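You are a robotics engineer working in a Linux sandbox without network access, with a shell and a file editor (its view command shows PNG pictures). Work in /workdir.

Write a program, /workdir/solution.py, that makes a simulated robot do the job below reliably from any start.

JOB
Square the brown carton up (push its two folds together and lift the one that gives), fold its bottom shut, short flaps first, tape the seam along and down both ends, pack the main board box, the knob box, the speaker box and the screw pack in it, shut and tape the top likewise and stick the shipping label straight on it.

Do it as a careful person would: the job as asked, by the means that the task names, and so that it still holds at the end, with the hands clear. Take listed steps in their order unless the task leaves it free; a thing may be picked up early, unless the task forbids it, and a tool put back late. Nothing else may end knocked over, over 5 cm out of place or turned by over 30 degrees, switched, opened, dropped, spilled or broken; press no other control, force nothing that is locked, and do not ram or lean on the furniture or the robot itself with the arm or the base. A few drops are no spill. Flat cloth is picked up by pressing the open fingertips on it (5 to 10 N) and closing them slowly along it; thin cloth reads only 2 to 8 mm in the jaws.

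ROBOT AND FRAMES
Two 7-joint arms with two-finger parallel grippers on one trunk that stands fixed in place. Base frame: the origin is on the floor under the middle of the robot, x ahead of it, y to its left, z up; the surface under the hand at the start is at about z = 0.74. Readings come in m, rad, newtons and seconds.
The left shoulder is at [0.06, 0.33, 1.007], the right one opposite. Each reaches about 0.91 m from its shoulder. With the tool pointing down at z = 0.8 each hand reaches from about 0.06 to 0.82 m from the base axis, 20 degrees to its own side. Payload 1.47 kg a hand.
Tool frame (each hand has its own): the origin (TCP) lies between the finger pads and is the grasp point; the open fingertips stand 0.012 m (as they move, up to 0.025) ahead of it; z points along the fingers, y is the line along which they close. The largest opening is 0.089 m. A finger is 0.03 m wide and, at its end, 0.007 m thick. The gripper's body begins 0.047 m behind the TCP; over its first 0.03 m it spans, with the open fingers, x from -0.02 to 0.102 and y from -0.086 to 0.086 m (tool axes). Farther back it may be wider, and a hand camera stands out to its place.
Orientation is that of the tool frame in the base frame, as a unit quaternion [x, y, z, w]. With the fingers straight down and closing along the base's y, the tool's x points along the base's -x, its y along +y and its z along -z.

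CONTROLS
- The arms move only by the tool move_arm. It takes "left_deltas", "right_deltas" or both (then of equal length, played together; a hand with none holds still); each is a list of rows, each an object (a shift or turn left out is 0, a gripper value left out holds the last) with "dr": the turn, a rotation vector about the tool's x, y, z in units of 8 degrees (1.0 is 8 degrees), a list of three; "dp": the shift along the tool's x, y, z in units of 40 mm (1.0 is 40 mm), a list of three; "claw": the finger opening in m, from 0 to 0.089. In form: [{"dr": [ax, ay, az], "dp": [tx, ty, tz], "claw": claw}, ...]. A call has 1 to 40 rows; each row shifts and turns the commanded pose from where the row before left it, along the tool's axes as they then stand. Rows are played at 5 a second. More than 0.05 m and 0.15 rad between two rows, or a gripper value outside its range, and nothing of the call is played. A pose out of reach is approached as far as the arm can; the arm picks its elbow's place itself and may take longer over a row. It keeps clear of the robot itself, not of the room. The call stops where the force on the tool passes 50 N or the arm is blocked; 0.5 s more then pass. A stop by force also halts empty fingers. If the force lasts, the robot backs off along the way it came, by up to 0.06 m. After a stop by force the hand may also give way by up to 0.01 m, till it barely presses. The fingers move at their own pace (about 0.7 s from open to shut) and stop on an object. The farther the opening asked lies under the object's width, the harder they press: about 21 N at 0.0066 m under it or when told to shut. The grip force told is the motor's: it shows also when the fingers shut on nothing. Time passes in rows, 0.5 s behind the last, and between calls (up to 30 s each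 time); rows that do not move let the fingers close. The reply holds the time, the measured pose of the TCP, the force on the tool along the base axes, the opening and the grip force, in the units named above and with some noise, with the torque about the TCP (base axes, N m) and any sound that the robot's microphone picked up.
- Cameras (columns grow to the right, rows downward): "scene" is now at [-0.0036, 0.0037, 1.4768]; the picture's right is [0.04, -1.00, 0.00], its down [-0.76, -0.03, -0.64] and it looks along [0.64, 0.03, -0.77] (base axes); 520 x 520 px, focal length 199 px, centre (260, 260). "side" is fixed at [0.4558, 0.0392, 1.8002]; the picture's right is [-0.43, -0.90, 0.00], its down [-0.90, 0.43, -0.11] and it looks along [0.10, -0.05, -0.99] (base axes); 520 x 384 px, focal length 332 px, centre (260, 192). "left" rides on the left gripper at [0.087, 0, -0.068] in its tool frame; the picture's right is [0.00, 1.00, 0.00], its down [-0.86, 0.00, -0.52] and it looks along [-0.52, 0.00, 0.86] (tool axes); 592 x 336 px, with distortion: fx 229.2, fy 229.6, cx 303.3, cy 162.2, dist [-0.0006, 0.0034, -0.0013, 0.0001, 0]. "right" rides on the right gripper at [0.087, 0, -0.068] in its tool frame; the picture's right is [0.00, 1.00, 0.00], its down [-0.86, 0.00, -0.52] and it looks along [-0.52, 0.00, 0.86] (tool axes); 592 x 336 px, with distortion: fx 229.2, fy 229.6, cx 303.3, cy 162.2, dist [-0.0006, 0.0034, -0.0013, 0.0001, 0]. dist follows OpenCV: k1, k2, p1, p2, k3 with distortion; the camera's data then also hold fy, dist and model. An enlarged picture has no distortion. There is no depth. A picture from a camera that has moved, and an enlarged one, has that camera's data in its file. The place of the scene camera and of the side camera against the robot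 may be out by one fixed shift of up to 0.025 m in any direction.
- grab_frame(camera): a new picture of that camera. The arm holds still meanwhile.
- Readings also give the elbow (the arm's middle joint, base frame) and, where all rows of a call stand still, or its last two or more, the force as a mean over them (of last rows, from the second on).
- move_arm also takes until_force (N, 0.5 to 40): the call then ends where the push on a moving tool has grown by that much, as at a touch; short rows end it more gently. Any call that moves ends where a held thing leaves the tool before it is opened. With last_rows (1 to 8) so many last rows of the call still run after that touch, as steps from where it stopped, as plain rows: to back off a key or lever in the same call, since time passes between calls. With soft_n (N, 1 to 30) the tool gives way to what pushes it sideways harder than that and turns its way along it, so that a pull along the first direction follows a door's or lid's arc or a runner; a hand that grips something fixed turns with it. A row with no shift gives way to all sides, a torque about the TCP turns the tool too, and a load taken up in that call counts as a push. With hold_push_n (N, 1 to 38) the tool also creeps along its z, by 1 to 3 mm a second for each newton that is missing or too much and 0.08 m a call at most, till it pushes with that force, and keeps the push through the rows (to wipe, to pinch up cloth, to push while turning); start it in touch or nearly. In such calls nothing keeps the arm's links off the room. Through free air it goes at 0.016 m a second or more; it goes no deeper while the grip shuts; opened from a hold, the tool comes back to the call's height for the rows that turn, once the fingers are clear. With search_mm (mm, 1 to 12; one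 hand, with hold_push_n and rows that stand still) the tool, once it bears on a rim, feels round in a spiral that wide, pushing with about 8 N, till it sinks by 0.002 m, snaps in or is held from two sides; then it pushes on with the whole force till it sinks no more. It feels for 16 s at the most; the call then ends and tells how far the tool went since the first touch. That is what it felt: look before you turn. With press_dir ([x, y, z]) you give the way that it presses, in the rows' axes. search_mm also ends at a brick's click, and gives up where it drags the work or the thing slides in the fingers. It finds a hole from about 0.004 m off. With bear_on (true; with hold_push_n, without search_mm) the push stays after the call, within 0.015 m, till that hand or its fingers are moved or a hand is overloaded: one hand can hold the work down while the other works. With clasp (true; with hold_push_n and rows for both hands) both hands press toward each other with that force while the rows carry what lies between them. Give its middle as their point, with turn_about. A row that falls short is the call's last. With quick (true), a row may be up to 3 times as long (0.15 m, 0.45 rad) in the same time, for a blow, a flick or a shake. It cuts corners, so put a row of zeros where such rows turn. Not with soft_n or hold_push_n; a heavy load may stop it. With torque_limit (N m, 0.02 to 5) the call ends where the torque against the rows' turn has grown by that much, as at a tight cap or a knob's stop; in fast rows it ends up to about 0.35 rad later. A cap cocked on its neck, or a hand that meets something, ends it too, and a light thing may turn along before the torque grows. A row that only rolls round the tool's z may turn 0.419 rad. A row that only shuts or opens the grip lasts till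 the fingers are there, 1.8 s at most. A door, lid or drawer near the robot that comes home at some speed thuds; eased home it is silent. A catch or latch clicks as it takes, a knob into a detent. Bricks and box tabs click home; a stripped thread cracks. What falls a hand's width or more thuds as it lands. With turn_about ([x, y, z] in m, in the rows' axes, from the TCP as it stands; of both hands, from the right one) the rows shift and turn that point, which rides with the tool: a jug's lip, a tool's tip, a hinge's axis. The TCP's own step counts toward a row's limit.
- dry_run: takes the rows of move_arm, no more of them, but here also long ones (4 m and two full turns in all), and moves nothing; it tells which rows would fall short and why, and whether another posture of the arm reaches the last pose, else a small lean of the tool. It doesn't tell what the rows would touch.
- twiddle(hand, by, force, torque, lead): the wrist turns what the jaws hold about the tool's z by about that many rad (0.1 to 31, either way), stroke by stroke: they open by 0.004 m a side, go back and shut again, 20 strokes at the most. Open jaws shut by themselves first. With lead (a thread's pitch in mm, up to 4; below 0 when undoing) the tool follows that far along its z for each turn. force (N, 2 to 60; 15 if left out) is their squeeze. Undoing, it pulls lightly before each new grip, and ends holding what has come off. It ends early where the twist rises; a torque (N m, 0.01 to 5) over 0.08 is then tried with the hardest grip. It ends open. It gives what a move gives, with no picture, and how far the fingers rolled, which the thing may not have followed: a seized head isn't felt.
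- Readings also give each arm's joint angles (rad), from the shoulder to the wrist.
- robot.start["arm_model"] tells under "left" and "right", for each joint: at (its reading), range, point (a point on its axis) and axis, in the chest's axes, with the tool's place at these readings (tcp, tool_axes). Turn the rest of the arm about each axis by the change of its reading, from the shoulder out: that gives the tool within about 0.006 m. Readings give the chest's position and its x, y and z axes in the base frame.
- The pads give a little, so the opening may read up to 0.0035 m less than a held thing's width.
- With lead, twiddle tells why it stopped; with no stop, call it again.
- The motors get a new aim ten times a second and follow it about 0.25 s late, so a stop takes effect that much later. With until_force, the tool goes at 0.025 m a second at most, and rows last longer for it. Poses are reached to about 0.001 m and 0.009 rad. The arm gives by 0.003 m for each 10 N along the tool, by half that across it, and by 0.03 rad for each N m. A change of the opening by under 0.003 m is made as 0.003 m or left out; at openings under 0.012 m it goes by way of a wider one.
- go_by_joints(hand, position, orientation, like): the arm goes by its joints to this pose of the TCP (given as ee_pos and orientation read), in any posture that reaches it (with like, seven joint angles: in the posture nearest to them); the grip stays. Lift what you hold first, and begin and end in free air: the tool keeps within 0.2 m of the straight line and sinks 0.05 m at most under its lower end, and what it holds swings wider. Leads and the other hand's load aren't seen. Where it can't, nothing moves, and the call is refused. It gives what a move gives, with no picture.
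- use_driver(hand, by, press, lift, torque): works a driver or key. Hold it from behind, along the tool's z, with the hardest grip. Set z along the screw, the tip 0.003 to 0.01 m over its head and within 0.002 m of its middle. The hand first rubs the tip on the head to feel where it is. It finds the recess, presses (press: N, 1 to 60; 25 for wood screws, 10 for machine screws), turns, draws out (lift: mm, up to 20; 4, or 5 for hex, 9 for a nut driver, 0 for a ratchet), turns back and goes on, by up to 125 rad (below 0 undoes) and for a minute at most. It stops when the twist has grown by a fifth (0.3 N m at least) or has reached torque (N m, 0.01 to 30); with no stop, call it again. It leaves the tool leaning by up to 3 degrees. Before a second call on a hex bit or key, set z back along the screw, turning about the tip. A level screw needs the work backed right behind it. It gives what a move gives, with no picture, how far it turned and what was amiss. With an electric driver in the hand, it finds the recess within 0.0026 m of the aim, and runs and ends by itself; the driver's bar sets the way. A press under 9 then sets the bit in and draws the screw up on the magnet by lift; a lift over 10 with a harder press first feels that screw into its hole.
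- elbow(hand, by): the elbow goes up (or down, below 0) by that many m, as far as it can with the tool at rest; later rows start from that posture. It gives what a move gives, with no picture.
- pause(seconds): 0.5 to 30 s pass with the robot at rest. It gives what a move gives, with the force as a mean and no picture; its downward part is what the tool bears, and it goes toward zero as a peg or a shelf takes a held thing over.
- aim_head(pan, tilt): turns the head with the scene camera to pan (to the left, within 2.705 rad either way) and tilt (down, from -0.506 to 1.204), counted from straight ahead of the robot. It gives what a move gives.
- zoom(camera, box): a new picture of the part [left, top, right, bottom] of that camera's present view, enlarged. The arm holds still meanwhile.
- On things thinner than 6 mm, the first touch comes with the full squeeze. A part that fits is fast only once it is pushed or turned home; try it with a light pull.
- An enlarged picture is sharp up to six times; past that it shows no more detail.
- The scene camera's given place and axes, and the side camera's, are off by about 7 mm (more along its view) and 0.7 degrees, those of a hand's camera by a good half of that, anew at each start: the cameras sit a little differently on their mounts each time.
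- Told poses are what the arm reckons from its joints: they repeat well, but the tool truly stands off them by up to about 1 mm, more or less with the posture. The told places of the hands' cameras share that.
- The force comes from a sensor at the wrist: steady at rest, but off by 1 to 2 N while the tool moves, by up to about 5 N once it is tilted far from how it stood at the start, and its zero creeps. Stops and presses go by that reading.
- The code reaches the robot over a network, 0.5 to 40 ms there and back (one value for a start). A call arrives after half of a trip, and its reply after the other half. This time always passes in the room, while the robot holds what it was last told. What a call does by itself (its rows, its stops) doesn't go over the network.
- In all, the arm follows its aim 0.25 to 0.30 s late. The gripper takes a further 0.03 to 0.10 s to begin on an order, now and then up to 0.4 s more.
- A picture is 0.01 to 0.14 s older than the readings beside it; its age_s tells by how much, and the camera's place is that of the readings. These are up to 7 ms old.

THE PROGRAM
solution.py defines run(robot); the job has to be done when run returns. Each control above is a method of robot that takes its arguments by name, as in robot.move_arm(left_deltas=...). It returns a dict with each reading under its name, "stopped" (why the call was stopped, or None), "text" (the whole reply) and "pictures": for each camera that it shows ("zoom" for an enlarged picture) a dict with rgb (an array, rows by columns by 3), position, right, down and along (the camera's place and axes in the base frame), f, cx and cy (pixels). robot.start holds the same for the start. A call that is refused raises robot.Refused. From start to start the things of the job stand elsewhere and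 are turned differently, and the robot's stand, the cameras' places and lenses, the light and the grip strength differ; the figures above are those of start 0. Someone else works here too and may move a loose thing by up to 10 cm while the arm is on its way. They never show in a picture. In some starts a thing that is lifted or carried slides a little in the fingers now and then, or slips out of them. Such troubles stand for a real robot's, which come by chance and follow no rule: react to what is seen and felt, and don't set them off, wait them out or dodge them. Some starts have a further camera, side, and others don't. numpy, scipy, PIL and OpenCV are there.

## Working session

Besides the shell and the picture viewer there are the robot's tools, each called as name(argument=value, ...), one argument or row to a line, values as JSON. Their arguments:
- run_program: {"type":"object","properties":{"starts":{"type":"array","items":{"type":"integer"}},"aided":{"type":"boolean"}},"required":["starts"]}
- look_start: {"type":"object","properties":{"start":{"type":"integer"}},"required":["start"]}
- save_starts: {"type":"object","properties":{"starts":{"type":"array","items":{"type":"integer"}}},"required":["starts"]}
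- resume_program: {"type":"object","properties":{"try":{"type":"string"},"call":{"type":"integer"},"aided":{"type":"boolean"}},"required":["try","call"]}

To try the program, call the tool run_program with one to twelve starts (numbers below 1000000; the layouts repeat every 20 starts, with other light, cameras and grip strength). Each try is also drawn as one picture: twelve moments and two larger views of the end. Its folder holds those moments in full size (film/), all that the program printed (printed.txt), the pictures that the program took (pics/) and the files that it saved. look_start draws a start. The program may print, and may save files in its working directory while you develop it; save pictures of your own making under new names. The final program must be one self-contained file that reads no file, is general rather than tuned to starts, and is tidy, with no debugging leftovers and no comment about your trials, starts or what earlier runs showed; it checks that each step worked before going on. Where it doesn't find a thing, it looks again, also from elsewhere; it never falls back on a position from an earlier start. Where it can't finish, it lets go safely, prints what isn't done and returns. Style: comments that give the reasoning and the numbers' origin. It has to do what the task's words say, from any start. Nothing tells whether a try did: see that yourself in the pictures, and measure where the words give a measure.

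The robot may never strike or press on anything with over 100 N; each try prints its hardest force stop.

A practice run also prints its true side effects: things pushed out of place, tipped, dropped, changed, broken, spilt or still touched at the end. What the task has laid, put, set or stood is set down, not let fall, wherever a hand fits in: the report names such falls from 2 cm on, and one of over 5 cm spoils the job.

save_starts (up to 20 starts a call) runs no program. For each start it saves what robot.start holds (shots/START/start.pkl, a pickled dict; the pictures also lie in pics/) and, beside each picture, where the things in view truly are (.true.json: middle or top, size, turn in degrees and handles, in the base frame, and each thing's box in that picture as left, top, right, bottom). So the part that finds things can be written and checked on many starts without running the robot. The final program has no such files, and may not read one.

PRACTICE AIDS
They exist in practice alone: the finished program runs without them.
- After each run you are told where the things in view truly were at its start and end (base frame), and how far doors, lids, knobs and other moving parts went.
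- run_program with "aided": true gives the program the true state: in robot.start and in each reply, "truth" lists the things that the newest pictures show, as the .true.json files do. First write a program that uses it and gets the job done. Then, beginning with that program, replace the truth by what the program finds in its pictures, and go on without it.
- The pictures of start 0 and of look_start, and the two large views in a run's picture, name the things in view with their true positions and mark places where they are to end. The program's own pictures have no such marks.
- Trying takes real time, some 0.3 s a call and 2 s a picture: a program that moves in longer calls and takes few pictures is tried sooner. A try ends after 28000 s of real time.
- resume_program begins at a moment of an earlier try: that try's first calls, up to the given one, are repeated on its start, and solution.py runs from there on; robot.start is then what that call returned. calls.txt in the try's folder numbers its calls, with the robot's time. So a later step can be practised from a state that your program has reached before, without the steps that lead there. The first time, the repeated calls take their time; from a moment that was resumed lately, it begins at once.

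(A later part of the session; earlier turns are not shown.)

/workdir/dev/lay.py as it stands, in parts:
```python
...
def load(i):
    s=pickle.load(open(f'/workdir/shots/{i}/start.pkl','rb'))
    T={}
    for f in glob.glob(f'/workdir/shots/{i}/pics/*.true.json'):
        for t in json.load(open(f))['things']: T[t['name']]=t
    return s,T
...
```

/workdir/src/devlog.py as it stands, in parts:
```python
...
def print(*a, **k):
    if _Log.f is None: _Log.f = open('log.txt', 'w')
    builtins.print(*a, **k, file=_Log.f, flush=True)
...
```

```bash
cd /workdir/dev && for f in e3 e4 e5 e6 e12 e13 e14; do echo "#### $f"; cat $f.py; done
```

```text
#### e3
TABLE = 0.74
def tipped(point, R, local):
    return (point - R @ V(*local), R)
def run(robot):
    b = Bot(robot)
    T = truth(robot.start); c = T['brown carton']
    o = V(c['centre'][0], c['centre'][1], 0.74); ex = rot(Z, c['yaw'] + 90) @ X; ey = np.cross(Z, ex)
    b.go(left=(V(0.42, 0.25, 1.05), rot(Z, 90) @ DOWN), right=(V(0.42, -0.25, 1.05), rot(Z, -90) @ DOWN))
    b.go(left=(V(0.42, 0.25, 1.05), NAT), right=(V(0.42, -0.35, 1.05), NAT), claw=0.0)
    def lean(side, deg):
        return frame(-Z * math.cos(math.radians(deg)) - side * ey * math.sin(math.radians(deg)), x=ex)
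    cl, cr = (0, 0.007, 0.0243), (0, -0.007, 0.0243)   # the fingertips' edge on the carton's side
    RL, RR = lean(1, 5), lean(-1, 15)
    pl = o + ey * 0.125; pr = o - ey * 0.305
    b.go(left=tipped(pl + Z * 0.1, RL, cl), right=tipped(pr + Z * 0.1, RR, cr))
    b.go(left=tipped(pl + Z * 0.01, RL, cl), right=tipped(pr + Z * 0.012, RR, cr))
    b.go(left=tipped(pl - Z * 0.01, RL, cl), step=0.003, until_force=4); b.show('L touch')
    b.go(right=tipped(pr - Z * 0.01, RR, cr), step=0.003, until_force=4); b.show('R touch')
    zl = (b.cmd['left'][0] + RL @ V(*cl))[2] - TABLE; zr = (b.cmd['right'][0] + RR @ V(*cr))[2] - TABLE
    print(zl, zr)
    mid = o - ey * 0.08 + Z * 0.08
    pl = o + ey * 0.116 + Z * (zl + 0.001)
    b.go(left=tipped(pl, RL, cl), right=tipped(o - ey * 0.298 + Z * (zr + 0.001), RR, cr), step=0.005); b.show('in')
    snap(robot, mid, 80)
    b.go(right=tipped(o - ey * 0.288 + Z * (zr + 0.001), RR, cr), step=0.002, rest=2); b.show('in')
    H = o - ey * 0.115 + Z * 0.002
    for th in (4, 7, 10, 15, 20, 30, 40, 50, 60, 70, 80, 90):
        a = math.radians(th)
        d = -ey * math.cos(a) + Z * math.sin(a)
        p = H + d * (0.174 - min(0.014, th * 0.0005))
        shift = -ey * 0.06 * (1 - math.cos(a))
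        b.go(left=tipped(pl + shift + Z * th * 0.0001, lean(1, 5 + th * 0.4), cl), right=tipped(p + shift, lean(-1, 15 + th * 0.4), cr), step=0.006, rest=2); b.show('th %d' % th)
        r = snap(robot, mid, 80) if th in (10, 30, 60, 90) else b.r
        state(r)
    b.go(right=(b.cmd['right'][0] - ey * 0.03, None), step=0.005, rest=3); b.show(); state(b.r)
    b.go(right=(b.cmd['right'][0] - ey * 0.06, None), step=0.005, rest=3); b.show(); state(snap(robot, mid, 80))
    state(robot.pause(seconds=10))
#### e4
TABLE = 0.74
def tipped(point, R, local):
    return (point - R @ V(*local), R)
def run(robot):
    b = Bot(robot); b.show()
    r = robot.grab_frame(camera='scene'); snap.pics['scene'] = r['pictures']['scene']
    T = truth(r); c = T['brown carton']; state(r)
    o = V(c['centre'][0], c['centre'][1], 0.74); ex = rot(Z, c['yaw'] + 90) @ X; ey = np.cross(Z, ex)
    def lean(side, deg):
        return frame(-Z * math.cos(math.radians(deg)) - side * ey * math.sin(math.radians(deg)), x=ex)
    cl, cr = (0, 0.007, 0.0243), (0, -0.007, 0.0243)
    mid = o + Z * 0.08
    sh = -ey * 0.05
    b.go(left=(b.cmd['left'][0] + sh, None), right=(b.cmd['right'][0] + sh, None), step=0.01)
    o = o + sh
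    b.go(left=tipped(o + ey * 0.117 + Z * 0.014, lean(1, 52), cl), step=0.005); b.show()
    H = o - ey * 0.115 + Z * 0.002
    def at(th):
        a = math.radians(th)
        d = -ey * math.cos(a) + Z * math.sin(a)
        return tipped(H + d * 0.16, lean(-1, 50), cr)
    now = 90
    for top in (90, 105, 120):
        b.path(right=[at(t) for t in np.linspace(now, top, 10)], step=0.008, rest=2); b.show('top %d' % top); state(snap(robot, mid, 80))
        for t in (top - 15, top - 30, top - 45, 40, 25):
            b.path(right=[at(t)], step=0.008, rest=2); b.show('back %d' % t); state(b.r)
        state(robot.pause(seconds=5))
        now = 25
    b.path(right=[at(t) for t in np.linspace(now, 120, 10)], step=0.008, rest=2); b.show('top %d' % top); state(robot.pause(seconds=20))
    b.path(right=[at(t) for t in np.linspace(120, 25, 10)], step=0.008, rest=2);  state(snap(robot, mid, 80))
#### e5
TABLE = 0.74
def tipped(point, R, local):
    return (point - R @ V(*local), R)
def cs(deg): return math.cos(math.radians(deg)), math.sin(math.radians(deg))
def run(robot):
    b = Bot(robot); b.show()
    r = robot.grab_frame(camera='scene'); snap.pics['scene'] = r['pictures']['scene']
    T = truth(r); c = T['brown carton']; state(r)
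    o = V(c['centre'][0], c['centre'][1], 0.74); ex = rot(Z, c['yaw'] + 90) @ X; m = np.cross(Z, ex)
    c0 = o + Z * 0.093 + m * 0.008
    b.go(left=(b.cmd['left'][0] + m * 0.03 + Z * 0.03, None), right=(b.cmd['right'][0] + Z * 0.1, None))
    b.go(left=(b.cmd['left'][0] + Z * 0.1, None))
    def hand(side, c, m, th, out, beta=50):
        cb, sb = cs(beta)
        R = rot(m, th) @ frame(-Z * cb - side * m * sb, x=side * m)
        return tipped(c + side * m * (0.115 + out), R, (-0.015, 0, 0.021))
    th0 = -50
    def both(c, m, th, out): return dict(left=hand(1, c, m, th, out), right=hand(-1, c, m, th, out))
    b.go(**both(c0 + Z * 0.1, m, th0, 0.04), claw=0.06)
    b.go(**both(c0, m, th0, 0.02)); snap(robot, c0, 80)
    for out in (0.006, 0.003, 0.001, -0.001, -0.003):
        b.go(**both(c0, m, th0, out), step=0.003, rest=2); b.show('out %g' % out); state(b.r)
        if b.force('left') @ m > 6: break
    c1 = V(0.45, -0.17, TABLE + 0.138); dy = 35
    b.go(**both(c0 + Z * 0.03, m, th0, out), step=0.01, rest=2); b.show('lifted'); state(b.r)
    W = []
    for t in np.linspace(0, 1, 13):
        a = 90 * t; ca, sa = cs(a)
        c = c0 + (c1 - c0) * t; c[2] = TABLE + 0.025 + 0.093 * ca + 0.138 * sa
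        W.append(both(c, rot(Z, dy * t) @ m, th0 + a, out))
    for part in (W[:7], W[7:]):
        b.path(left=[w['left'] for w in part], right=[w['right'] for w in part], step=0.01, turn=0.07, rest=2); b.show('turn'); state(snap(robot, c0, 80))
    m = rot(Z, dy) @ m
    for dz in (0.01, 0.004, 0.001, -0.001):
        b.go(**both(c1 + Z * dz, m, th0 + 90, out), step=0.004, rest=2); b.show('dz %g' % dz); state(b.r)
    b.go(**both(c1, m, th0 + 90, 0.03), step=0.004, rest=2); b.show('free'); r = snap(robot, c0, 80); state(r)
    print(r['text'])
    print(r['truth'])
#### e6
def run(robot):
    b, T = begin(robot)
    c, m, h = standing(T); print(c, m, h)
    def push(out, half, th, r=0.068, lean=None, gap=0.002):
        ct, st = cs(th)
        d = Z * ct - out * st; n = out * ct + Z * st
        lean = 40 - min(th, 90) * 0.25 if lean is None else lean
        R = leaning(out, lean, x=out)
        # the fingertips' edge nearest the flap
        e = min([V(-0.015, 0, 0.0243), V(0.015, 0, 0.0243)], key=lambda e: (R @ e) @ n)
        mid = c + out * half + d * r + n * gap
        return (mid - R @ V(0, 0, 0.0243) - n * ((R @ (e - V(0, 0, 0.0243))) @ n), R)
    def sweep(a, z, **k):
        ths = np.linspace(a, z, 8)[1:]
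        b.path(left=[push(m, 0.115, t) for t in ths], right=[push(-m, 0.115, t) for t in ths], step=0.01, rest=2)
    b.go(left=(b.cmd['left'][0] + m * 0.03 + Z * 0.05, None), right=(b.cmd['right'][0] - m * 0.03 + Z * 0.05, None), claw=0.0)
    b.go(left=push(m, 0.115, -20), right=push(-m, 0.115, -20)); jt(b)
    sweep(-20, 45); b.show('45'); state(b.r)
    sweep(45, 90); b.show('90'); state(snap(robot, c, 70))
    sweep(90, 0); b.show('0'); state(b.r)
    sweep(0, 120); b.show('120'); state(snap(robot, c, 70))
    sweep(120, 20); b.show('20'); state(b.r); state(robot.pause(seconds=10))
    sweep(20, 120); b.show('120'); state(robot.pause(seconds=10))
    sweep(120, 20); b.show('20'); state(b.r); state(robot.pause(seconds=10))
    sweep(20, 135); b.show('135'); state(robot.pause(seconds=20)); snap(robot, c, 70)
    sweep(135, 20); b.show('20'); state(b.r); state(robot.pause(seconds=10)); snap(robot, c, 70)
    jt(b)
#### e12
def run(robot):
    b, T = begin(robot); A = arms(robot)
    c, m, h = standing(T); print(c, m, h)
    def side(th, back=0.0, beta=65, dz=0.0):
        ct, st = cs(th); cb, sb = cs(beta)
        d = Z * ct - h * st
        R = frame(-m * sb - d * cb, x=-d)
        return (c + h * 0.091 + d * 0.068 + m * (0.113 + back) + Z * dz, R)
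    RH = leaning(-h, 15, x=h)
    hold = tipped(c + Z * 0.001 - h * 0.005, RH, (-0.015, 0, 0.014))
    b.go(left=(V(0.35, 0.3, 1.15), None))
    posture(b, A, 'left', up(side(0, 0.1), 0.1))
    if not b.go(left=side(0, 0.05), right=up(hold, 0.12), claw=dict(left=0.04, right=0.085)): return
    jt(b)
    b.go(left=side(0), step=0.015); b.grip('left', 0.0, 2); b.show('pinched'); state(b.r)
    b.go(right=up(hold, 0.04)); b.go(right=up(hold, -0.004), step=0.008, rest=2); b.show('hold'); state(snap(robot, c, 70))
    for a, z in ((0, 15), (15, 30), (30, 45)):
        if not b.path(left=[side(t, dz=-0.0015) for t in np.linspace(a, z, 4)[1:]], step=0.006, rest=2): return
        b.show('long %d' % z); print(b.r['left_torque']); state(b.r)
    snap(robot, c, 70)
    b.go(right=(hold[0] + Z * 0.13 - h * 0.03, None), step=0.02); state(b.r)
    for a, z in ((45, 60), (60, 75)):
        if not b.path(left=[side(t, dz=-0.0015) for t in np.linspace(a, z, 4)[1:]], step=0.006, rest=2): return
        b.show('long %d' % z); print(b.r['left_torque']); state(b.r)
    jt(b); snap(robot, c, 70)
    def pinch(c, m):
        h = np.cross(m, Z)
        return (c - h * 0.091 + Z * 0.08, frame(-Z, x=-m))
    b.go(right=up(pinch(c, m), 0.06), claw=0.04); jt(b); state(b.r)
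    b.go(right=pinch(c, m), claw=0.04, step=0.015); robot.pause(seconds=3)
    b.path(left=[side(t) for t in np.linspace(75, 45, 4)[1:]], step=0.006, rest=2); b.show('back'); state(b.r)
    b.grip('left', 0.03, 2); state(b.r); b.go(left=side(45, 0.06)); state(b.r)
    b.grip('right', 0.0, 2); b.show('pinched'); state(b.r)
    b.go(left=(V(0.35, 0.25, 1.1), NAT)); jt(b)
    c1 = V(0.5, -0.16, c[2])
    b.path(right=[up(pinch(c + (c1 - c) * t, rot(Z, 63 * t) @ m), 0.002) for t in np.linspace(0, 1, 8)], step=0.01, turn=0.07, rest=2); b.show('turned'); state(b.r)
    b.grip('right', 0.04, 2); b.go(right=up(b.cmd['right'], 0.07), claw=0.04)
    r = snap(robot, c, 70); state(r); c, m, h = work(truth(r)); print(c, m, h)
    if np.linalg.norm(c - c1) > 0.02: return
    RL = leaning(h, 25, x=h); RR = leaning(-h, 25, x=-h)
    def long_l(th): return flap_pose(c + h * 0.091, h, th, RL, r=0.068)
    def long_r(th): return flap_pose(c - h * 0.091, -h, th, RR, r=0.07)
    b.go(left=up(long_l(30), 0.06), right=up(long_r(-15), 0.08), claw=0.0); jt(b)
    b.go(left=long_l(30), right=long_r(-15))
    b.path(left=[long_l(t) for t in np.linspace(30, 86, 7)[1:]], step=0.006, rest=2); b.show('long 86'); state(b.r)
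    b.go(left=up(b.cmd['left'], -0.015), step=0.002, until_force=10); b.show('pin'); state(snap(robot, c, 70))
    for a, z in ((-15, 30), (30, 60), (60, 86)):
        if not b.path(right=[long_r(t) for t in np.linspace(a, z, 5)[1:]], step=0.008, rest=2): return
        b.show('long r %d' % z); state(b.r)
    b.go(right=up(b.cmd['right'], -0.015), step=0.002, until_force=8); b.show('pin'); state(snap(robot, c, 70)); jt(b)
#### e13
def run(robot):
    b, T = begin(robot); A = arms(robot)
    c, m, h = work(T); print(c, m, h)
    RL = leaning(h, 25, x=h); RR = leaning(-h, 25, x=-h)
    def long_l(th): return flap_pose(c + h * 0.091, h, th, RL, r=0.066)
    def long_r(th): return flap_pose(c - h * 0.091, -h, th, RR, r=0.072)
    b.go(left=(V(0.35, 0.42, 1.15), None))
    posture(b, A, 'left', (V(0.4, 0.3, 1.15), RL))
    if not b.go(left=up(long_l(30), 0.06), right=up(long_r(-15), 0.08), claw=0.0): return
    jt(b)
    b.go(left=long_l(30), right=long_r(-15))
    b.path(left=[long_l(t) for t in np.linspace(30, 94, 7)[1:]], step=0.006, rest=2); b.show('long 94'); state(b.r)
    b.play({'left': [b.cmd['left']] * 8}, hold_push_n=14, bear_on=True, press_dir=(RL.T @ -Z).tolist()); b.show('pin'); state(snap(robot, c, 70))
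    for a, z in ((-15, 30), (30, 60), (60, 94)):
        if not b.path(right=[long_r(t) for t in np.linspace(a, z, 5)[1:]], step=0.008, rest=2): return
        b.show('long r %d' % z); state(b.r)
    state(snap(robot, c, 70)); jt(b); robot.pause(seconds=6)
    b.path(left=[long_l(t) for t in np.linspace(94, 35, 5)[1:]], right=[long_r(t) for t in np.linspace(94, 35, 5)[1:]], step=0.01)
    b.go(left=up(b.cmd['left'], 0.06), right=up(b.cmd['right'], 0.06))
    g = V(0.581, -0.57, 0.769); Rg = rot(Z, -13)
    Rh = Rg @ NAT; p = g + Rg @ V(-0.04, -0.017, 0.009)
    b.go(right=(p + Z * 0.3, Rh), claw=0.04)
    r = snap(robot, c, 70); state(r); c, m, h = work(truth(r)); print(c, m, h)
    RP = frame(-Z, x=m); pin = c + m * 0.075 + Z * 0.021
    b.go(left=(pin + Z * 0.1, RP), claw=0.07); jt(b)
    b.go(left=(pin + Z * 0.004, RP), step=0.01, rest=2); b.show('press'); state(b.r)
    b.play({'left': [b.cmd['left']] * 8}, hold_push_n=14, bear_on=True); b.show('pin'); state(snap(robot, c, 70))
    b.go(right=(p + Z * 0.05, Rh)); b.go(right=(p, Rh), step=0.01, rest=2); b.show('at gun')
    b.grip('right', 0.0, 3); b.show('gripped')
    robot.grab_frame(camera='right')
    b.go(right=(p + Z * 0.1, Rh), step=0.015, rest=3); b.show('lifted'); print(b.r['right_torque'], b.r['right_gripper_force'])
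    r = robot.grab_frame(camera='right'); print(truth(r).get('blue tape gun'))
#### e14
ROLLER = V(0.1815, -0.031, -0.009)
def gunpose(roller, m, al):
    h = np.cross(m, Z); ca, sa = cs(al)
    G = np.column_stack([-Z * ca - m * sa, -m * ca + Z * sa, -h])
    return roller - G @ ROLLER, G @ NAT
def run(robot):
    b, T = begin(robot); A = arms(robot)
    c, m, h = work(T); print(c, m, h)
    g = V(0.581, -0.57, 0.769); Rg = rot(Z, -13)
    Rh = Rg @ NAT; p = g + Rg @ V(-0.04, -0.017, 0.009)
    RP = frame(-Z, x=m); pin = c + m * 0.075 + Z * 0.021
    b.go(left=(V(0.4, 0.15, 1.15), None))
    RQ = leaning(h, 35, x=m)
    ready(b, A, 'left', [(V(0.4, 0.15, 1.15), RP), (pin + Z * 0.1, RP), (pin, RP), (pin + Z * 0.03 + h * 0.07, RQ)])
    if not b.go(left=(pin + Z * 0.1, RP), claw=0.07): return
    jt(b)
    b.go(left=(pin + Z * 0.003, RP), step=0.01, rest=2); b.show('press'); state(b.r)
    b.play({'left': [b.cmd['left']] * 8}, hold_push_n=14, bear_on=True); b.show('pin'); state(snap(robot, c, 70, 'side'))
    b.go(right=(p + Z * 0.05, Rh)); b.go(right=(p, Rh), step=0.01, rest=2); b.show('at gun')
    b.grip('right', 0.0, 3); b.show('gripped')
    robot.grab_frame(camera='right')
    b.go(right=(p + Z * 0.25, Rh), step=0.02, rest=3); b.show('lifted'); print(b.r['right_torque'], b.r['right_gripper_force'])
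    way = [gunpose(c + m * a + Z * z, m, al) for a, z, al in ((-.15, .03, -5), (-.15, -.05, -5), (-.13, .012, 0), (0, .012, 0), (.13, .012, 45), (.13, -.065, 45))]
    first = (way[0][0] - h * 0.12, way[0][1])
    ready(b, A, 'right', [first] + way)
    b.go(right=way[0], rest=2); b.show('above'); print(b.r['right_torque']); jt(b)
    r = robot.grab_frame(camera='right'); print(truth(r).get('blue tape gun')); state(r)
    state(snap(robot, c - m * 0.15, 40, 'side')); state(snap(robot, c - m * 0.15, 40))
```

```bash
cd /workdir/dev && for f in e18 e19 e20 e21; do echo "#### $f"; cat $f.py; done; cat last.sh mont.py pio.py lay.py
```

```text
#### e18
ROLLER = V(0.1815, -0.036, -0.009)
def gunpose(roller, m, al):
    h = np.cross(m, Z); ca, sa = cs(al)
    G = np.column_stack([-Z * ca - m * sa, -m * ca + Z * sa, -h])
    return roller - G @ ROLLER, G @ NAT
def run(robot):
    b, T = begin(robot); A = arms(robot)
    m = rot(Z, 190) @ X; h = np.cross(m, Z); c = V(0.5, -0.1655, 0.927)
    F0 = V(-0.2, -0.2, -4.4)
    def G(a, z, al): return gunpose(c + m * a + Z * z, m, al)
    def rep(tag):
        p, R = b.pose('right'); r = p + R @ NAT @ ROLLER - c; F = b.force('right') - F0; t = np.array(b.r['right_torque'])
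        print(tag, 'roller m %.4f h %.4f z %.4f' % (r @ m, r @ h, r[2]), 'F m %.1f h %.1f z %.1f' % (F @ m, F @ h, F[2]), 'T m %.2f h %.2f z %.2f' % (t @ m, t @ h, t[2]), 'w', b.r['right_gripper_width'], 'L', b.force('left'))
    def roll(pts, n):
        for p in pts:
            g = G(*p); b.play({'right': b.line(b.cmd['right'], g, n) + [g] * 2}); rep('to %s' % (np.round(p, 4),))
    b.cmd['right'] = (b.cmd['right'][0] + Z * 0.0012, b.cmd['right'][1])
    roll([(-.135, -.06, 15), (-.126, -.06, 15), (-.123, -.06, 15)], 3)
    a = -.123
    for z in (-.055, -.045, -.03, -.015, 0):
        a += np.clip(5 + (b.force('right') - F0) @ m, -2, 2) * 0.0008
        roll([(a, z, 15)], 3)
    roll([(-0.1168 + (a + 0.1168) * cs(ph)[0], 0.012 * cs(ph)[1], 15) for ph in (30, 60, 90)], 3)
    roll([(-.04, 0.012, 0)], 12)
    RQ = leaning(h, 35, x=m); pin = tipped(c + m * 0.03 + h * 0.068 + Z * 0.002, RQ, (0, 0.007 * np.sign(RQ[2, 1] * -1), 0.0243))
    b.sync(['left']); b.go(left=up(b.cmd['left'], 0.025)); b.grip('left', 0.0, 2); state(b.r)
    b.go(left=up(pin, 0.015)); b.go(left=pin, step=0.005)
    b.play({'left': [b.cmd['left']] * 8}, hold_push_n=18, bear_on=True, press_dir=(RQ.T @ -Z).tolist()); b.show('pin'); state(b.r)
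    roll([(a, np.interp(a, (-.04, .117), (0.012, 0.008)), np.interp(a, (-.04, .117), (0, 56))) for a in (.04, .117)], 12)
    roll([(0.1168 + 0.008 * cs(ph)[1], 0.008 * cs(ph)[0], 56) for ph in (30, 60, 90)], 3)
    a = 0.1248
    for z in (-.005, -.015, -.03, -.045, -.06):
        a += np.clip((b.force('right') - F0) @ m - 5, -2, 2) * 0.0005
        roll([(a, z, 56)], 3)
    state(b.r); jt(b)
    roll([(a, -.06, 68), (a, -.06, 80)], 4); jt(b)
    for a in (.135, .145, .16, .175, .19, .205, .22):
        roll([(a, -.06, 70)], 2)
    snap(robot, c + m * 0.13 - Z * 0.03, 35)
    b.sync(['left']); b.go(left=up(b.cmd['left'], 0.05)); state(b.r)
    b.go(left=(c + h * 0.3 + Z * 0.2, None))
    P = cam_pose(c - m * 0.19 + h * 0.17 + Z * 0.09, c - m * 0.11 + Z * 0.02, up=Z)
    ready(b, A, 'left', [up(P, 0.12), P]); b.go(left=P); r = robot.grab_frame(camera='left'); state(r)
    zoom_at(robot, 'left', r['pictures']['left'], c - m * 0.117 - Z * 0.02, 100)
#### e19
ROLLER = V(0.1815, -0.036, -0.009)
def gunpose(roller, m, al):
    h = np.cross(m, Z); ca, sa = cs(al)
    G = np.column_stack([-Z * ca - m * sa, -m * ca + Z * sa, -h])
    return roller - G @ ROLLER, G @ NAT
def run(robot):
    b, T = begin(robot); A = arms(robot)
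    m = rot(Z, 190) @ X; h = np.cross(m, Z); c = V(0.5, -0.1655, 0.927)
    F0 = V(-0.2, -0.2, -4.4)
    def G(a, z, al): return gunpose(c + m * a + Z * z, m, al)
    def rep(tag):
        p, R = b.pose('right'); r = p + R @ NAT @ ROLLER - c; F = b.force('right') - F0; t = np.array(b.r['right_torque'])
        print(tag, 'roller m %.4f h %.4f z %.4f' % (r @ m, r @ h, r[2]), 'F m %.1f h %.1f z %.1f' % (F @ m, F @ h, F[2]), 'T m %.2f h %.2f z %.2f' % (t @ m, t @ h, t[2]), 'w', b.r['right_gripper_width'])
    def roll(pts, n):
        for p in pts:
            g = G(*p); b.play({'right': b.line(b.cmd['right'], g, n) + [g] * 2}); rep('to %s' % (np.round(p, 4),))
    b.cmd['right'] = G(.122, -.06, 56)
    roll([(.14, -.06, 52), (.16, -.06, 42), (.18, -.06, 32), (.2, -.06, 22), (.22, -.06, 15), (.24, -.06, 8)], 3); jt(b)
    b.sync()
    g = V(0.581, -0.57, 0.769); Rg = rot(Z, -13)
    Rh = Rg @ NAT; p = g + Rg @ V(-0.04, -0.017, 0.009)
    b.go(right=(b.cmd['right'][0] - h * 0.15, None))
    b.go(right=(p + Z * 0.2, Rh)); jt(b)
    b.go(right=(p + Z * 0.012, Rh), rest=3); b.show('above')
    b.go(right=(p - Z * 0.01, Rh), step=0.002, until_force=3); b.show('down')
    b.grip('right', 0.045, 2); b.sync(['right']); b.go(right=(p + Z * 0.1, Rh)); print(truth(robot.grab_frame(camera='right')).get('blue tape gun'))
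    for _ in range(2): b.sync(['left']); b.go(left=up(b.cmd['left'], 0.03))
    b.go(left=(c + h * 0.25 + Z * 0.15, None), right=(p + Z * 0.3, None))
    r = snap(robot, c, 70); state(r); c, m, h = work(truth(r)); print(c, m, h)
    c0 = c - Z * 0.075; c1 = V(c[0], c[1], TABLE + 0.075 + 0.0045)
    def hand(side, mid, th, lam, out, sgn):
        cl, sl = cs(lam); o = side * h
        R = frame(-o * cl - Z * sl, x=-Z)
        e = 0.015 if lam >= 0 else -0.015
        Q = rot(h, sgn * th)
        return (mid + Q @ (o * (0.0925 + out) + Z * e) - Q @ R @ V(-e, 0, 0.021), Q @ R)
    def way(side, out, sgn):
        W = []
        for t in np.linspace(0, 1, 19):
            th = 180 * t; ct, st = cs(th)
            z = TABLE + 0.02 + 0.117 * st + (0.112 * ct if ct > 0 else -0.079 * ct)
            z = max(z, TABLE + 0.18) if 30 < th < 150 else z
            W.append(hand(side, V(c[0], c[1], z), th, 30 - 60 * t, out, sgn))
        return W
    best = {}
    for sgn in (1, -1):
        for hd, side in (('left', 1), ('right', -1)):
            path = dense(b, [up(hand(side, c0, 0, 30, 0.05, sgn), 0.15), hand(side, c0, 0, 30, 0.02, sgn)] + way(side, 0, sgn))
            Q = A[hd].postures(*path[0]); Q1, s = A[hd].follow(Q, path); k = np.argmin(s)
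            print(sgn, hd, s[k], Q[k].round(2), Q1[k].round(2)); best[sgn] = best.get(sgn, 0) + s[k]
    sgn = min(best, key=best.get)
    for hd, side in (('left', 1), ('right', -1)):
        ready(b, A, hd, [up(hand(side, c0, 0, 30, 0.05, sgn), 0.15), hand(side, c0, 0, 30, 0.02, sgn)] + way(side, 0, sgn))
    def both(*a): return dict(left=hand(1, *a, sgn), right=hand(-1, *a, sgn))
    b.go(**both(c0, 0, 30, 0.02), claw=0.06, rest=2); b.show('near'); snap(robot, c0, 80); f0 = b.force('left') - b.force('right')
    for out in (0.006, 0.003, 0.001, -0.001, -0.003, -0.005, -0.007):
        b.go(**both(c0, 0, 30, out), step=0.003, rest=2); b.show('out %g' % out); state(b.r)
        if (b.force('left') - b.force('right') - f0) @ h / 2 > 8: break
    L, R = way(1, out, sgn), way(-1, out, sgn)
    for i in range(0, 19, 4):
        if not b.path(left=L[i:i + 4], right=R[i:i + 4], step=0.012, turn=0.09, rest=2): return
        b.show('turn'); state(snap(robot, c0, 80))
    for dz in (0.01, 0.004, 0.001, -0.001):
        b.go(**both(c1 + Z * dz, 180, -30, out), step=0.004, rest=2); b.show('dz %g' % dz); state(b.r)
    b.go(**both(c1, 180, -30, 0.03), step=0.004, rest=2); b.show('free'); r = snap(robot, c0, 80); state(r); jt(b)
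    print(truth(r)['brown carton inside'])
#### e20
def run(robot):
    b, T = begin(robot); A = arms(robot)
    c, m, h = work(T); print(c, m, h)
    L = T['shipping label']; o = V(*L['centre']); f = rot(Z, L['yaw'] + 90) @ X; s = np.cross(Z, f)
    def lab(tag):
        r = robot.grab_frame(camera='left'); print(tag, truth(r).get('shipping label'), b.force('left'), b.r['left_gripper_width'])
    def hold(p, f, pitch):
        cp, sp = cs(pitch); R = frame(f * cp - Z * sp, x=-np.cross(Z, f))
        return tipped(p, R, (0, 0, 0.0243))
    e = o - f * 0.057
    P = cam_pose(e + s * 0.16 - f * 0.06 + Z * 0.06, e)
    ready(b, A, 'left', [up(P, 0.2), P]); b.go(left=P); r = robot.grab_frame(camera='left'); zoom_at(robot, 'left', r['pictures']['left'], o, 130)
    b.go(left=up(P, 0.2))
    ready(b, A, 'left', [up(hold(e - f * 0.03, f, 25), 0.2), hold(e - f * 0.03, f, 25), hold(e + f * 0.016 - Z * 0.004, f, 25)])
    b.go(left=hold(e - f * 0.02 + Z * 0.012, f, 25), claw=0.025); jt(b); b.show('before')
    b.go(left=hold(e + f * 0.016 - Z * 0.004, f, 25), step=0.008, rest=2); b.show('at'); lab('at'); snap(robot, o, 35)
    b.grip('left', 0.0, 2); b.show('shut'); lab('shut'); snap(robot, o, 35)
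    for k in range(1, 6):
        b.go(left=hold(e + f * (0.016 - 0.022 * k) + Z * 0.004 * k, f, 25), step=0.006, rest=2); b.show('pull %d' % k); lab('pull')
    snap(robot, o - f * 0.1, 45)
    b.go(left=up(b.cmd['left'], 0.2), rest=3); lab('up'); snap(robot, o - f * 0.1 + Z * 0.2, 60)
    print(robot.pause(seconds=1)['text'])
#### e21
def run(robot):
    b, T = begin(robot); A = arms(robot)
    m = rot(Z, 191) @ X; h = np.cross(m, Z); c = V(0.499, -0.166, 0.9295)
    def lab(tag):
        r = robot.grab_frame(camera='left'); print(tag, truth(r).get('shipping label'), b.force('left'), b.force('right'), b.r['left_gripper_width'])
    def hold(p, f, pitch):
        cp, sp = cs(pitch); R = frame(f * cp - Z * sp, x=-np.cross(Z, f))
        return tipped(p, R, (0, 0, 0.0243))
    far = c + h * 0.036 - m * 0.057
    def arc(a, pitch, r=0.099): return hold(far + m * r * cs(a)[0] + Z * r * cs(a)[1], -m, pitch)
    RR = leaning(unit(-h - m), 25, x=-h)
    def dab(a, w, z): return tipped(c + m * a + h * w + Z * z, RR, (0, 0, 0.0243))
    ready(b, A, 'right', [dab(-.03, -.12, .15), dab(-.03, .036, .02)])
    b.go(left=up(arc(32, 20), 0.05), right=dab(-.03, -.12, .1), claw=dict(right=0.0)); jt(b); lab('over')
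    for a, p in ((36, 20), (28, 20), (20, 26), (13, 33), (8, 40)):
        b.go(left=arc(a, p), step=0.006, rest=2); b.show('arc %d' % a); lab('arc')
    snap(robot, c, 50, 'side')
    b.go(right=dab(-.025, .036, .03)); jt(b)
    b.go(right=dab(-.025, .036, -.01), step=0.004, until_force=8); b.show('pressed'); lab('pressed')
    b.go(left=up(b.cmd['left'], 0.004), claw=0.008, rest=3); b.show('opened'); lab('opened')
    for k in range(3):
        b.go(left=(b.cmd['left'][0] + m * 0.012 + Z * 0.002, None), step=0.004, rest=2); b.show('back'); lab('back')
    b.go(left=(b.cmd['left'][0] + m * 0.05 + h * 0.15 + Z * 0.1, None))
    b.sync(); b.go(right=dab(-.025, -.1, .1)); r = snap(robot, c, 45); print(truth(r).get('shipping label'))
    for a in (0.045, 0.02):
        b.go(right=dab(a, .036, .03)); b.go(right=dab(a, .036, -.01), step=0.004, until_force=8); b.show('pressed'); b.go(right=dab(a, .036, .03))
    b.go(right=dab(-.025, -.2, .1)); r = snap(robot, c, 45); print(truth(r).get('shipping label'))
#!/bin/bash
# montage of zoom pictures of the last run: cols scale pattern count
cd /workdir; d=$(ls -d runs/* | tail -1); echo $d
python3 dev/mont.py ${1:-3} ${2:-1} $(ls $d/pics/*.png | grep -v "/000_" | grep "${3:-zoom}" | tail -${4:-12})
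cut -c1-260 $d/log.txt | tail -${5:-80}
import sys, glob
from PIL import Image, ImageDraw
# usage: mont.py cols scale files...
cols=int(sys.argv[1]); sc=float(sys.argv[2]); fs=sys.argv[3:]
ims=[Image.open(f).convert('RGB') for f in fs]
ims=[im.resize((int(im.width*sc),int(im.height*sc)),Image.LANCZOS) for im in ims]
w=max(i.width for i in ims); h=max(i.height for i in ims)
M=Image.new('RGB',(w*cols,h*((len(ims)+cols-1)//cols)))
for i,(im,f) in enumerate(zip(ims,fs)):
    ImageDraw.Draw(im).text((3,3),'/'.join(f.split('/')[-3:]).replace('/pics','').replace('.png',''),fill=(255,255,0))
    M.paste(im,((i%cols)*w,(i//cols)*h))
M.save('/tmp/m.png')
exec(open('/workdir/dev/base.py').read()); del print
import json, pickle, glob
from PIL import Image
def loadpic(f):
    f=f.replace('.png',''); p=json.load(open(f+'.json'))
    for k in ('position','right','down','along','dist'):
        if k in p: p[k]=np.array(p[k])
    p['rgb']=np.array(Image.open(f+'.png').convert('RGB')); return p
def plan(pic,o,ex,ey,u0,u1,v0,v1,res):
    us=np.arange(u0,u1,res); vs=np.arange(v1,v0,-res)
    P=o+us[None,:,None]*ex+vs[:,None,None]*ey
    uv=project(pic,P).astype(np.float32)
    return cv2.remap(pic['rgb'],uv[...,0]-0.5,uv[...,1]-0.5,cv2.INTER_CUBIC)
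def grid(im,u0,v1,res,step=0.02):
    im=im.copy()
    for k in range(-50,50):
        c=int(round((k*step-u0)/res)); r=int(round((v1-k*step)/res))
        if 0<=c<im.shape[1]:
            im[:,c]=im[:,c]*0.6+V(255,255,0)*0.4; cv2.putText(im,'%d'%round(k*step*1000),(c+2,12),0,0.4,(255,255,255))
        if 0<=r<im.shape[0]:
            im[r]=im[r]*0.6+V(255,255,0)*0.4; cv2.putText(im,'%d'%round(k*step*1000),(2,r-2),0,0.4,(255,255,255))
    return im
def save(im,f='/tmp/m.png'): Image.fromarray(im).save(f)
exec(open('/workdir/dev/base.py').read())
import pickle, json, glob
def load(i):
    s=pickle.load(open(f'/workdir/shots/{i}/start.pkl','rb'))
    T={}
    for f in glob.glob(f'/workdir/shots/{i}/pics/*.true.json'):
        for t in json.load(open(f))['things']: T[t['name']]=t
    return s,T
def ortho(pic,z,x0=0.15,x1=1.05,y0=-0.8,y1=0.7,res=0.002):
    xs=np.arange(x1,x0,-res); ys=np.arange(y1,y0,-res)
    P=np.stack([*np.meshgrid(xs,ys,indexing='ij'),np.full((len(xs),len(ys)),z)],-1)
    uv=project(pic,P).astype(np.float32)
    return cv2.remap(pic['rgb'],uv[...,0]-0.5,uv[...,1]-0.5,cv2.INTER_LINEAR)
if __name__=='__main__':
  for i in range(20):
    s,T=load(i)
    c=T.get('brown carton'); ins=T['brown carton inside']
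    ex=rot(Z,ins['yaw']+90)@X; ey=np.cross(Z,ex); o=V(*ins['top'])+ex*0.042
    out=[]
    for n,t in T.items():
        if 'carton' in n or 'size' not in t or n=='shipping label' or 'bin' in n: continue
        R=rot(Z,t['yaw']); C=np.array([V(*t['centre'])+R@V(a*t['size'][0]/2,b*t['size'][1]/2,0)-o for a in(-1,1) for b in(-1,1)])
        u,v=C@ex,C@ey
        out.append('%s x[%.2f %.2f] y[%.3f %.2f]'%(n.split()[0][:5],u.min(),u.max(),v.min(),v.max()))
    print(i,o[:2].round(2),ins['yaw'],' | '.join(out))
```

```bash
cd /workdir && ls runs/030_start0/ runs/030_start13 | head -60; cat > /workdir/src/vload.py <<'EOF'
import pickle, glob, cv2, numpy as np
def vload(f):
    d = pickle.load(open(f, 'rb')); d['pic']['rgb'] = cv2.imdecode(d['pic']['rgb'], 1); return d
def montage(ims, cols, f='/tmp/m.png', scale=1, names=None):
    ims = [cv2.resize(i, None, fx=scale, fy=scale, interpolation=cv2.INTER_AREA if scale < 1 else cv2.INTER_CUBIC) if scale != 1 else i.copy() for i in ims]
    w = max(i.shape[1] for i in ims); h = max(i.shape[0] for i in ims)
    M = np.zeros((h * ((len(ims) + cols - 1) // cols), w * cols, 3), np.uint8)
    for k, i in enumerate(ims):
        if i.ndim == 2: i = np.dstack([i] * 3)
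        i = np.ascontiguousarray(i)
        if names: cv2.putText(i, str(names[k]), (3, 12), 0, 0.45, (255, 255, 0))
        M[k // cols * h:k // cols * h + i.shape[0], k % cols * w:k % cols * w + i.shape[1]] = i
    cv2.imwrite(f, M[..., ::-1])
EOF
cd src; python3 -c "
from vload import *
fs=sorted(glob.glob('../runs/030_start0/v*.pkl')); D=[vload(f) for f in fs]
for f,d in zip(fs,D): print(f, d['pic']['rgb'].shape, {k:(np.round(v,3).tolist() if k!='model' else v) for k,v in d['pic'].items() if k in ('f','cx','cy','fy','position','age_s')})
montage([d['pic']['rgb'] for d in D[:4]],2,names=[f[-14:] for f in fs])
montage([d['pic']['rgb'] for d in D[4:]],3,'/tmp/m2.png',names=[f[-14:] for f in fs[4:]])
"
```

```text
runs/030_start0/:
calls.txt
film
film.png
log.txt
pics
printed.txt
solution.py
v001_whole.pkl
v002_left.pkl
v003_right.pkl
v004_flat.pkl
v005_calright.pkl
v006_calright.pkl
v007_gun.pkl
v008_gun.pkl
v009_calleft.pkl
v010_main.pkl
v011_knob.pkl
v012_speaker.pkl
v013_screw.pkl
v014_shipping.pkl

runs/030_start13:
calls.txt
film
film.png
log.txt
pics
printed.txt
solution.py
v001_whole.pkl
v002_left.pkl
v003_right.pkl
v004_flat.pkl
v005_calright.pkl
v006_calright.pkl
v007_gun.pkl
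v008_gun.pkl
v009_calleft.pkl
v010_main.pkl
v011_knob.pkl
v012_speaker.pkl
v013_screw.pkl
v014_shipping.pkl
../runs/030_start0/v001_whole.pkl (520, 520, 3) {'position': [-0.01, -0.0, 1.47], 'f': 198.7, 'cx': 260.0, 'cy': 260.0, 'age_s': 0.132}
../runs/030_start0/v002_left.pkl (520, 520, 3) {'position': [-0.01, -0.0, 1.47], 'f': 552.7, 'cx': 371.7, 'cy': 257.9, 'age_s': 0.132}
../runs/030_start0/v003_right.pkl (520, 520, 3) {'position': [-0.01, -0.0, 1.47], 'f': 527.6, 'cx': -46.7, 'cy': 258.1, 'age_s': 0.126}
../runs/030_start0/v004_flat.pkl (520, 520, 3) {'position': [-0.01, -0.0, 1.47], 'f': 839.2, 'cx': 28.7, 'cy': 273.1, 'age_s': 0.119}
../runs/030_start0/v005_calright.pkl (336, 592, 3) {'position': [0.394, -0.261, 1.078], 'f': 229.2, 'cx': 303.3, 'cy': 162.2, 'fy': 229.6, 'age_s': 0.104}
../runs/030_start0/v006_calright.pkl (336, 592, 3) {'position': [0.508, -0.241, 1.073], 'f': 229.2, 'cx': 303.3, 'cy': 162.2, 'fy': 229.6, 'age_s': 0.112}
../runs/030_start0/v007_gun.pkl (336, 592, 3) {'position': [0.683, -0.533, 1.059], 'f': 229.2, 'cx': 303.3, 'cy': 162.2, 'fy': 229.6, 'age_s': 0.108}
../runs/030_start0/v008_gun.pkl (336, 592, 3) {'position': [0.695, -0.507, 1.014], 'f': 229.2, 'cx': 303.3, 'cy': 162.2, 'fy': 229.6, 'age_s': 0.112}
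../runs/030_start0/v009_calleft.pkl (336, 592, 3) {'position': [0.49, -0.142, 1.072], 'f': 229.2, 'cx': 303.3, 'cy': 162.2, 'fy': 229.6, 'age_s': 0.133}
../runs/030_start0/v010_main.pkl (336, 592, 3) {'position': [0.616, 0.044, 0.951], 'f': 229.2, 'cx': 303.3, 'cy': 162.2, 'fy': 229.6, 'age_s': 0.114}
../runs/030_start0/v011_knob.pkl (336, 592, 3) {'position': [0.578, 0.194, 0.952], 'f': 229.2, 'cx': 303.3, 'cy': 162.2, 'fy': 229.6, 'age_s': 0.135}
../runs/030_start0/v012_speaker.pkl (336, 592, 3) {'position': [0.705, 0.253, 0.958], 'f': 229.2, 'cx': 303.3, 'cy': 162.2, 'fy': 229.6, 'age_s': 0.119}
../runs/030_start0/v013_screw.pkl (336, 592, 3) {'position': [0.738, -0.028, 0.958], 'f': 229.2, 'cx': 303.3, 'cy': 162.2, 'fy': 229.6, 'age_s': 0.122}
../runs/030_start0/v014_shipping.pkl (336, 592, 3) {'position': [0.75, 0.205, 1.031], 'f': 229.2, 'cx': 303.3, 'cy': 162.2, 'fy': 229.6, 'age_s': 0.106}
```

View /tmp/m.png

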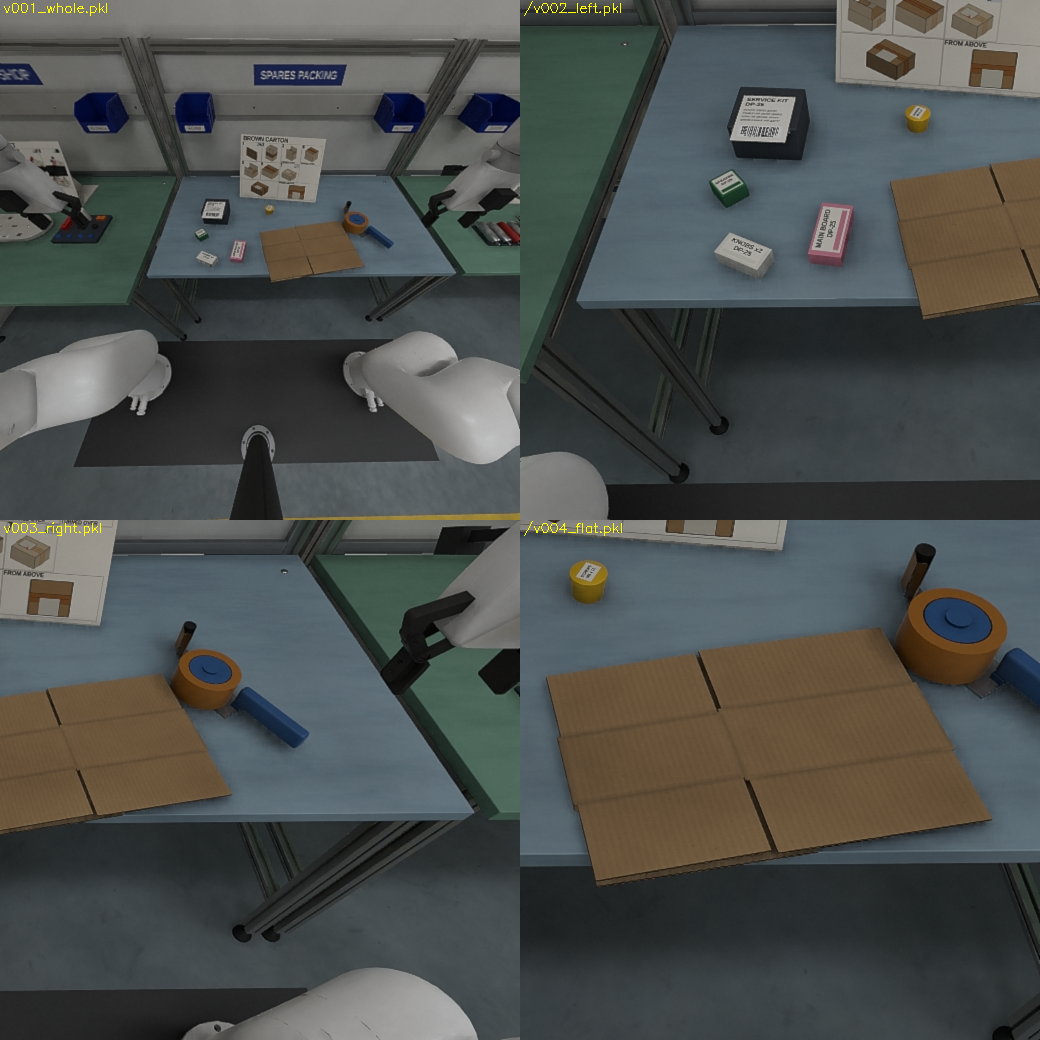

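View /tmp/m2.png

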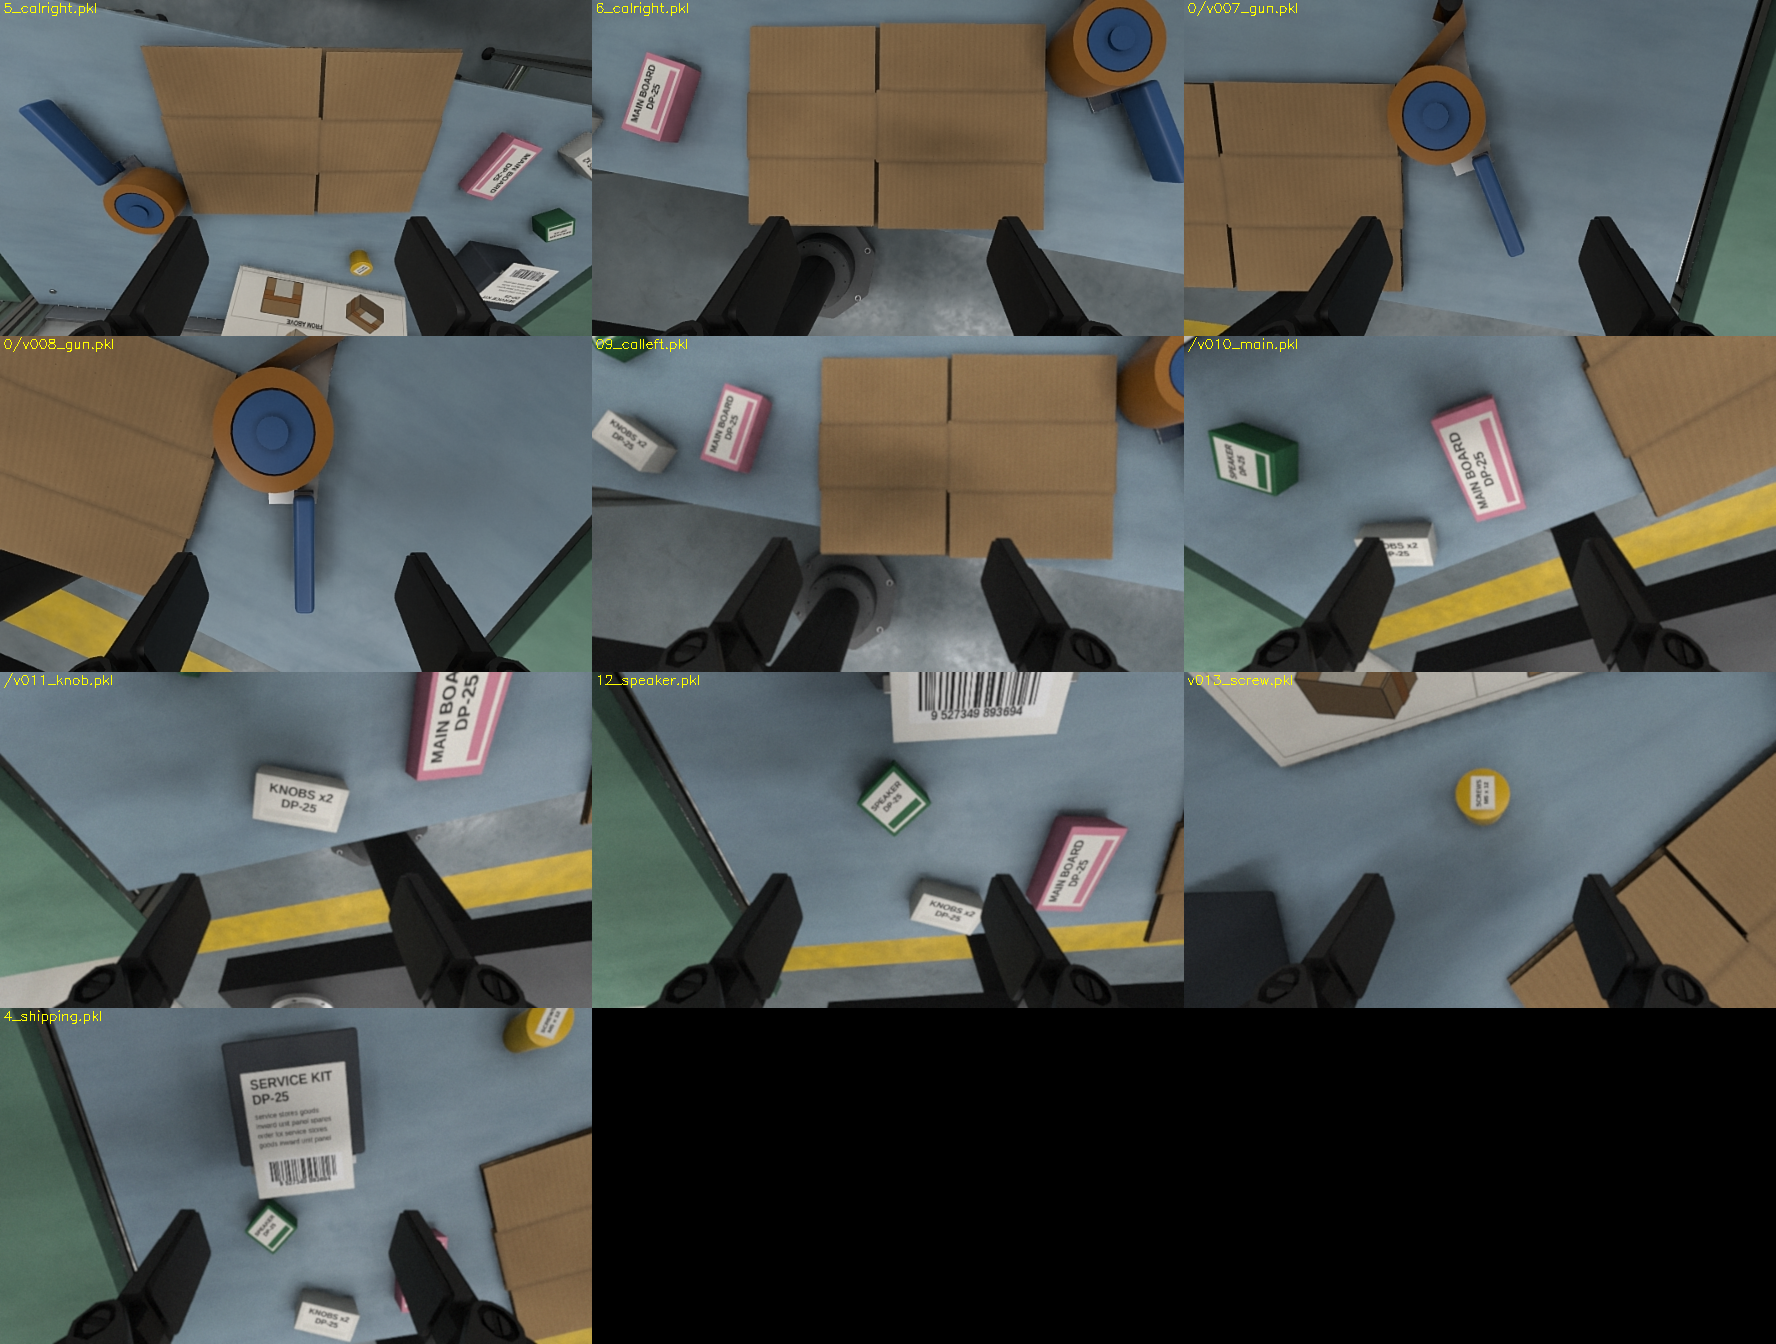

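```bash
cd /workdir/src; python3 -c "
from vload import *
ims=[];names=[]
for s in (13,14):
  fs=sorted(glob.glob('../runs/030_start%d/v*.pkl'%s))
  for k in (1,2,5,7,10,13):
    ims.append(vload(fs[k])['pic']['rgb']); names.append('%d %s'%(s,fs[k][-14:]))
montage([ims[i] for i in (0,1,6,7)],4,scale=.8,names=[names[i] for i in (0,1,6,7)])
montage([ims[i] for i in (2,3,4,5,8,9,10,11)],4,'/tmp/m2.png',scale=.7,names=[names[i] for i in (2,3,4,5,8,9,10,11)])
import pickle
ims=[pickle.load(open('../shots/%d/start.pkl'%i,'rb'))['pictures']['scene']['rgb'][130:390,100:460] for i in range(20)]
montage(ims,5,'/tmp/m3.png',names=range(20))
"
```

```text
(no output)
```

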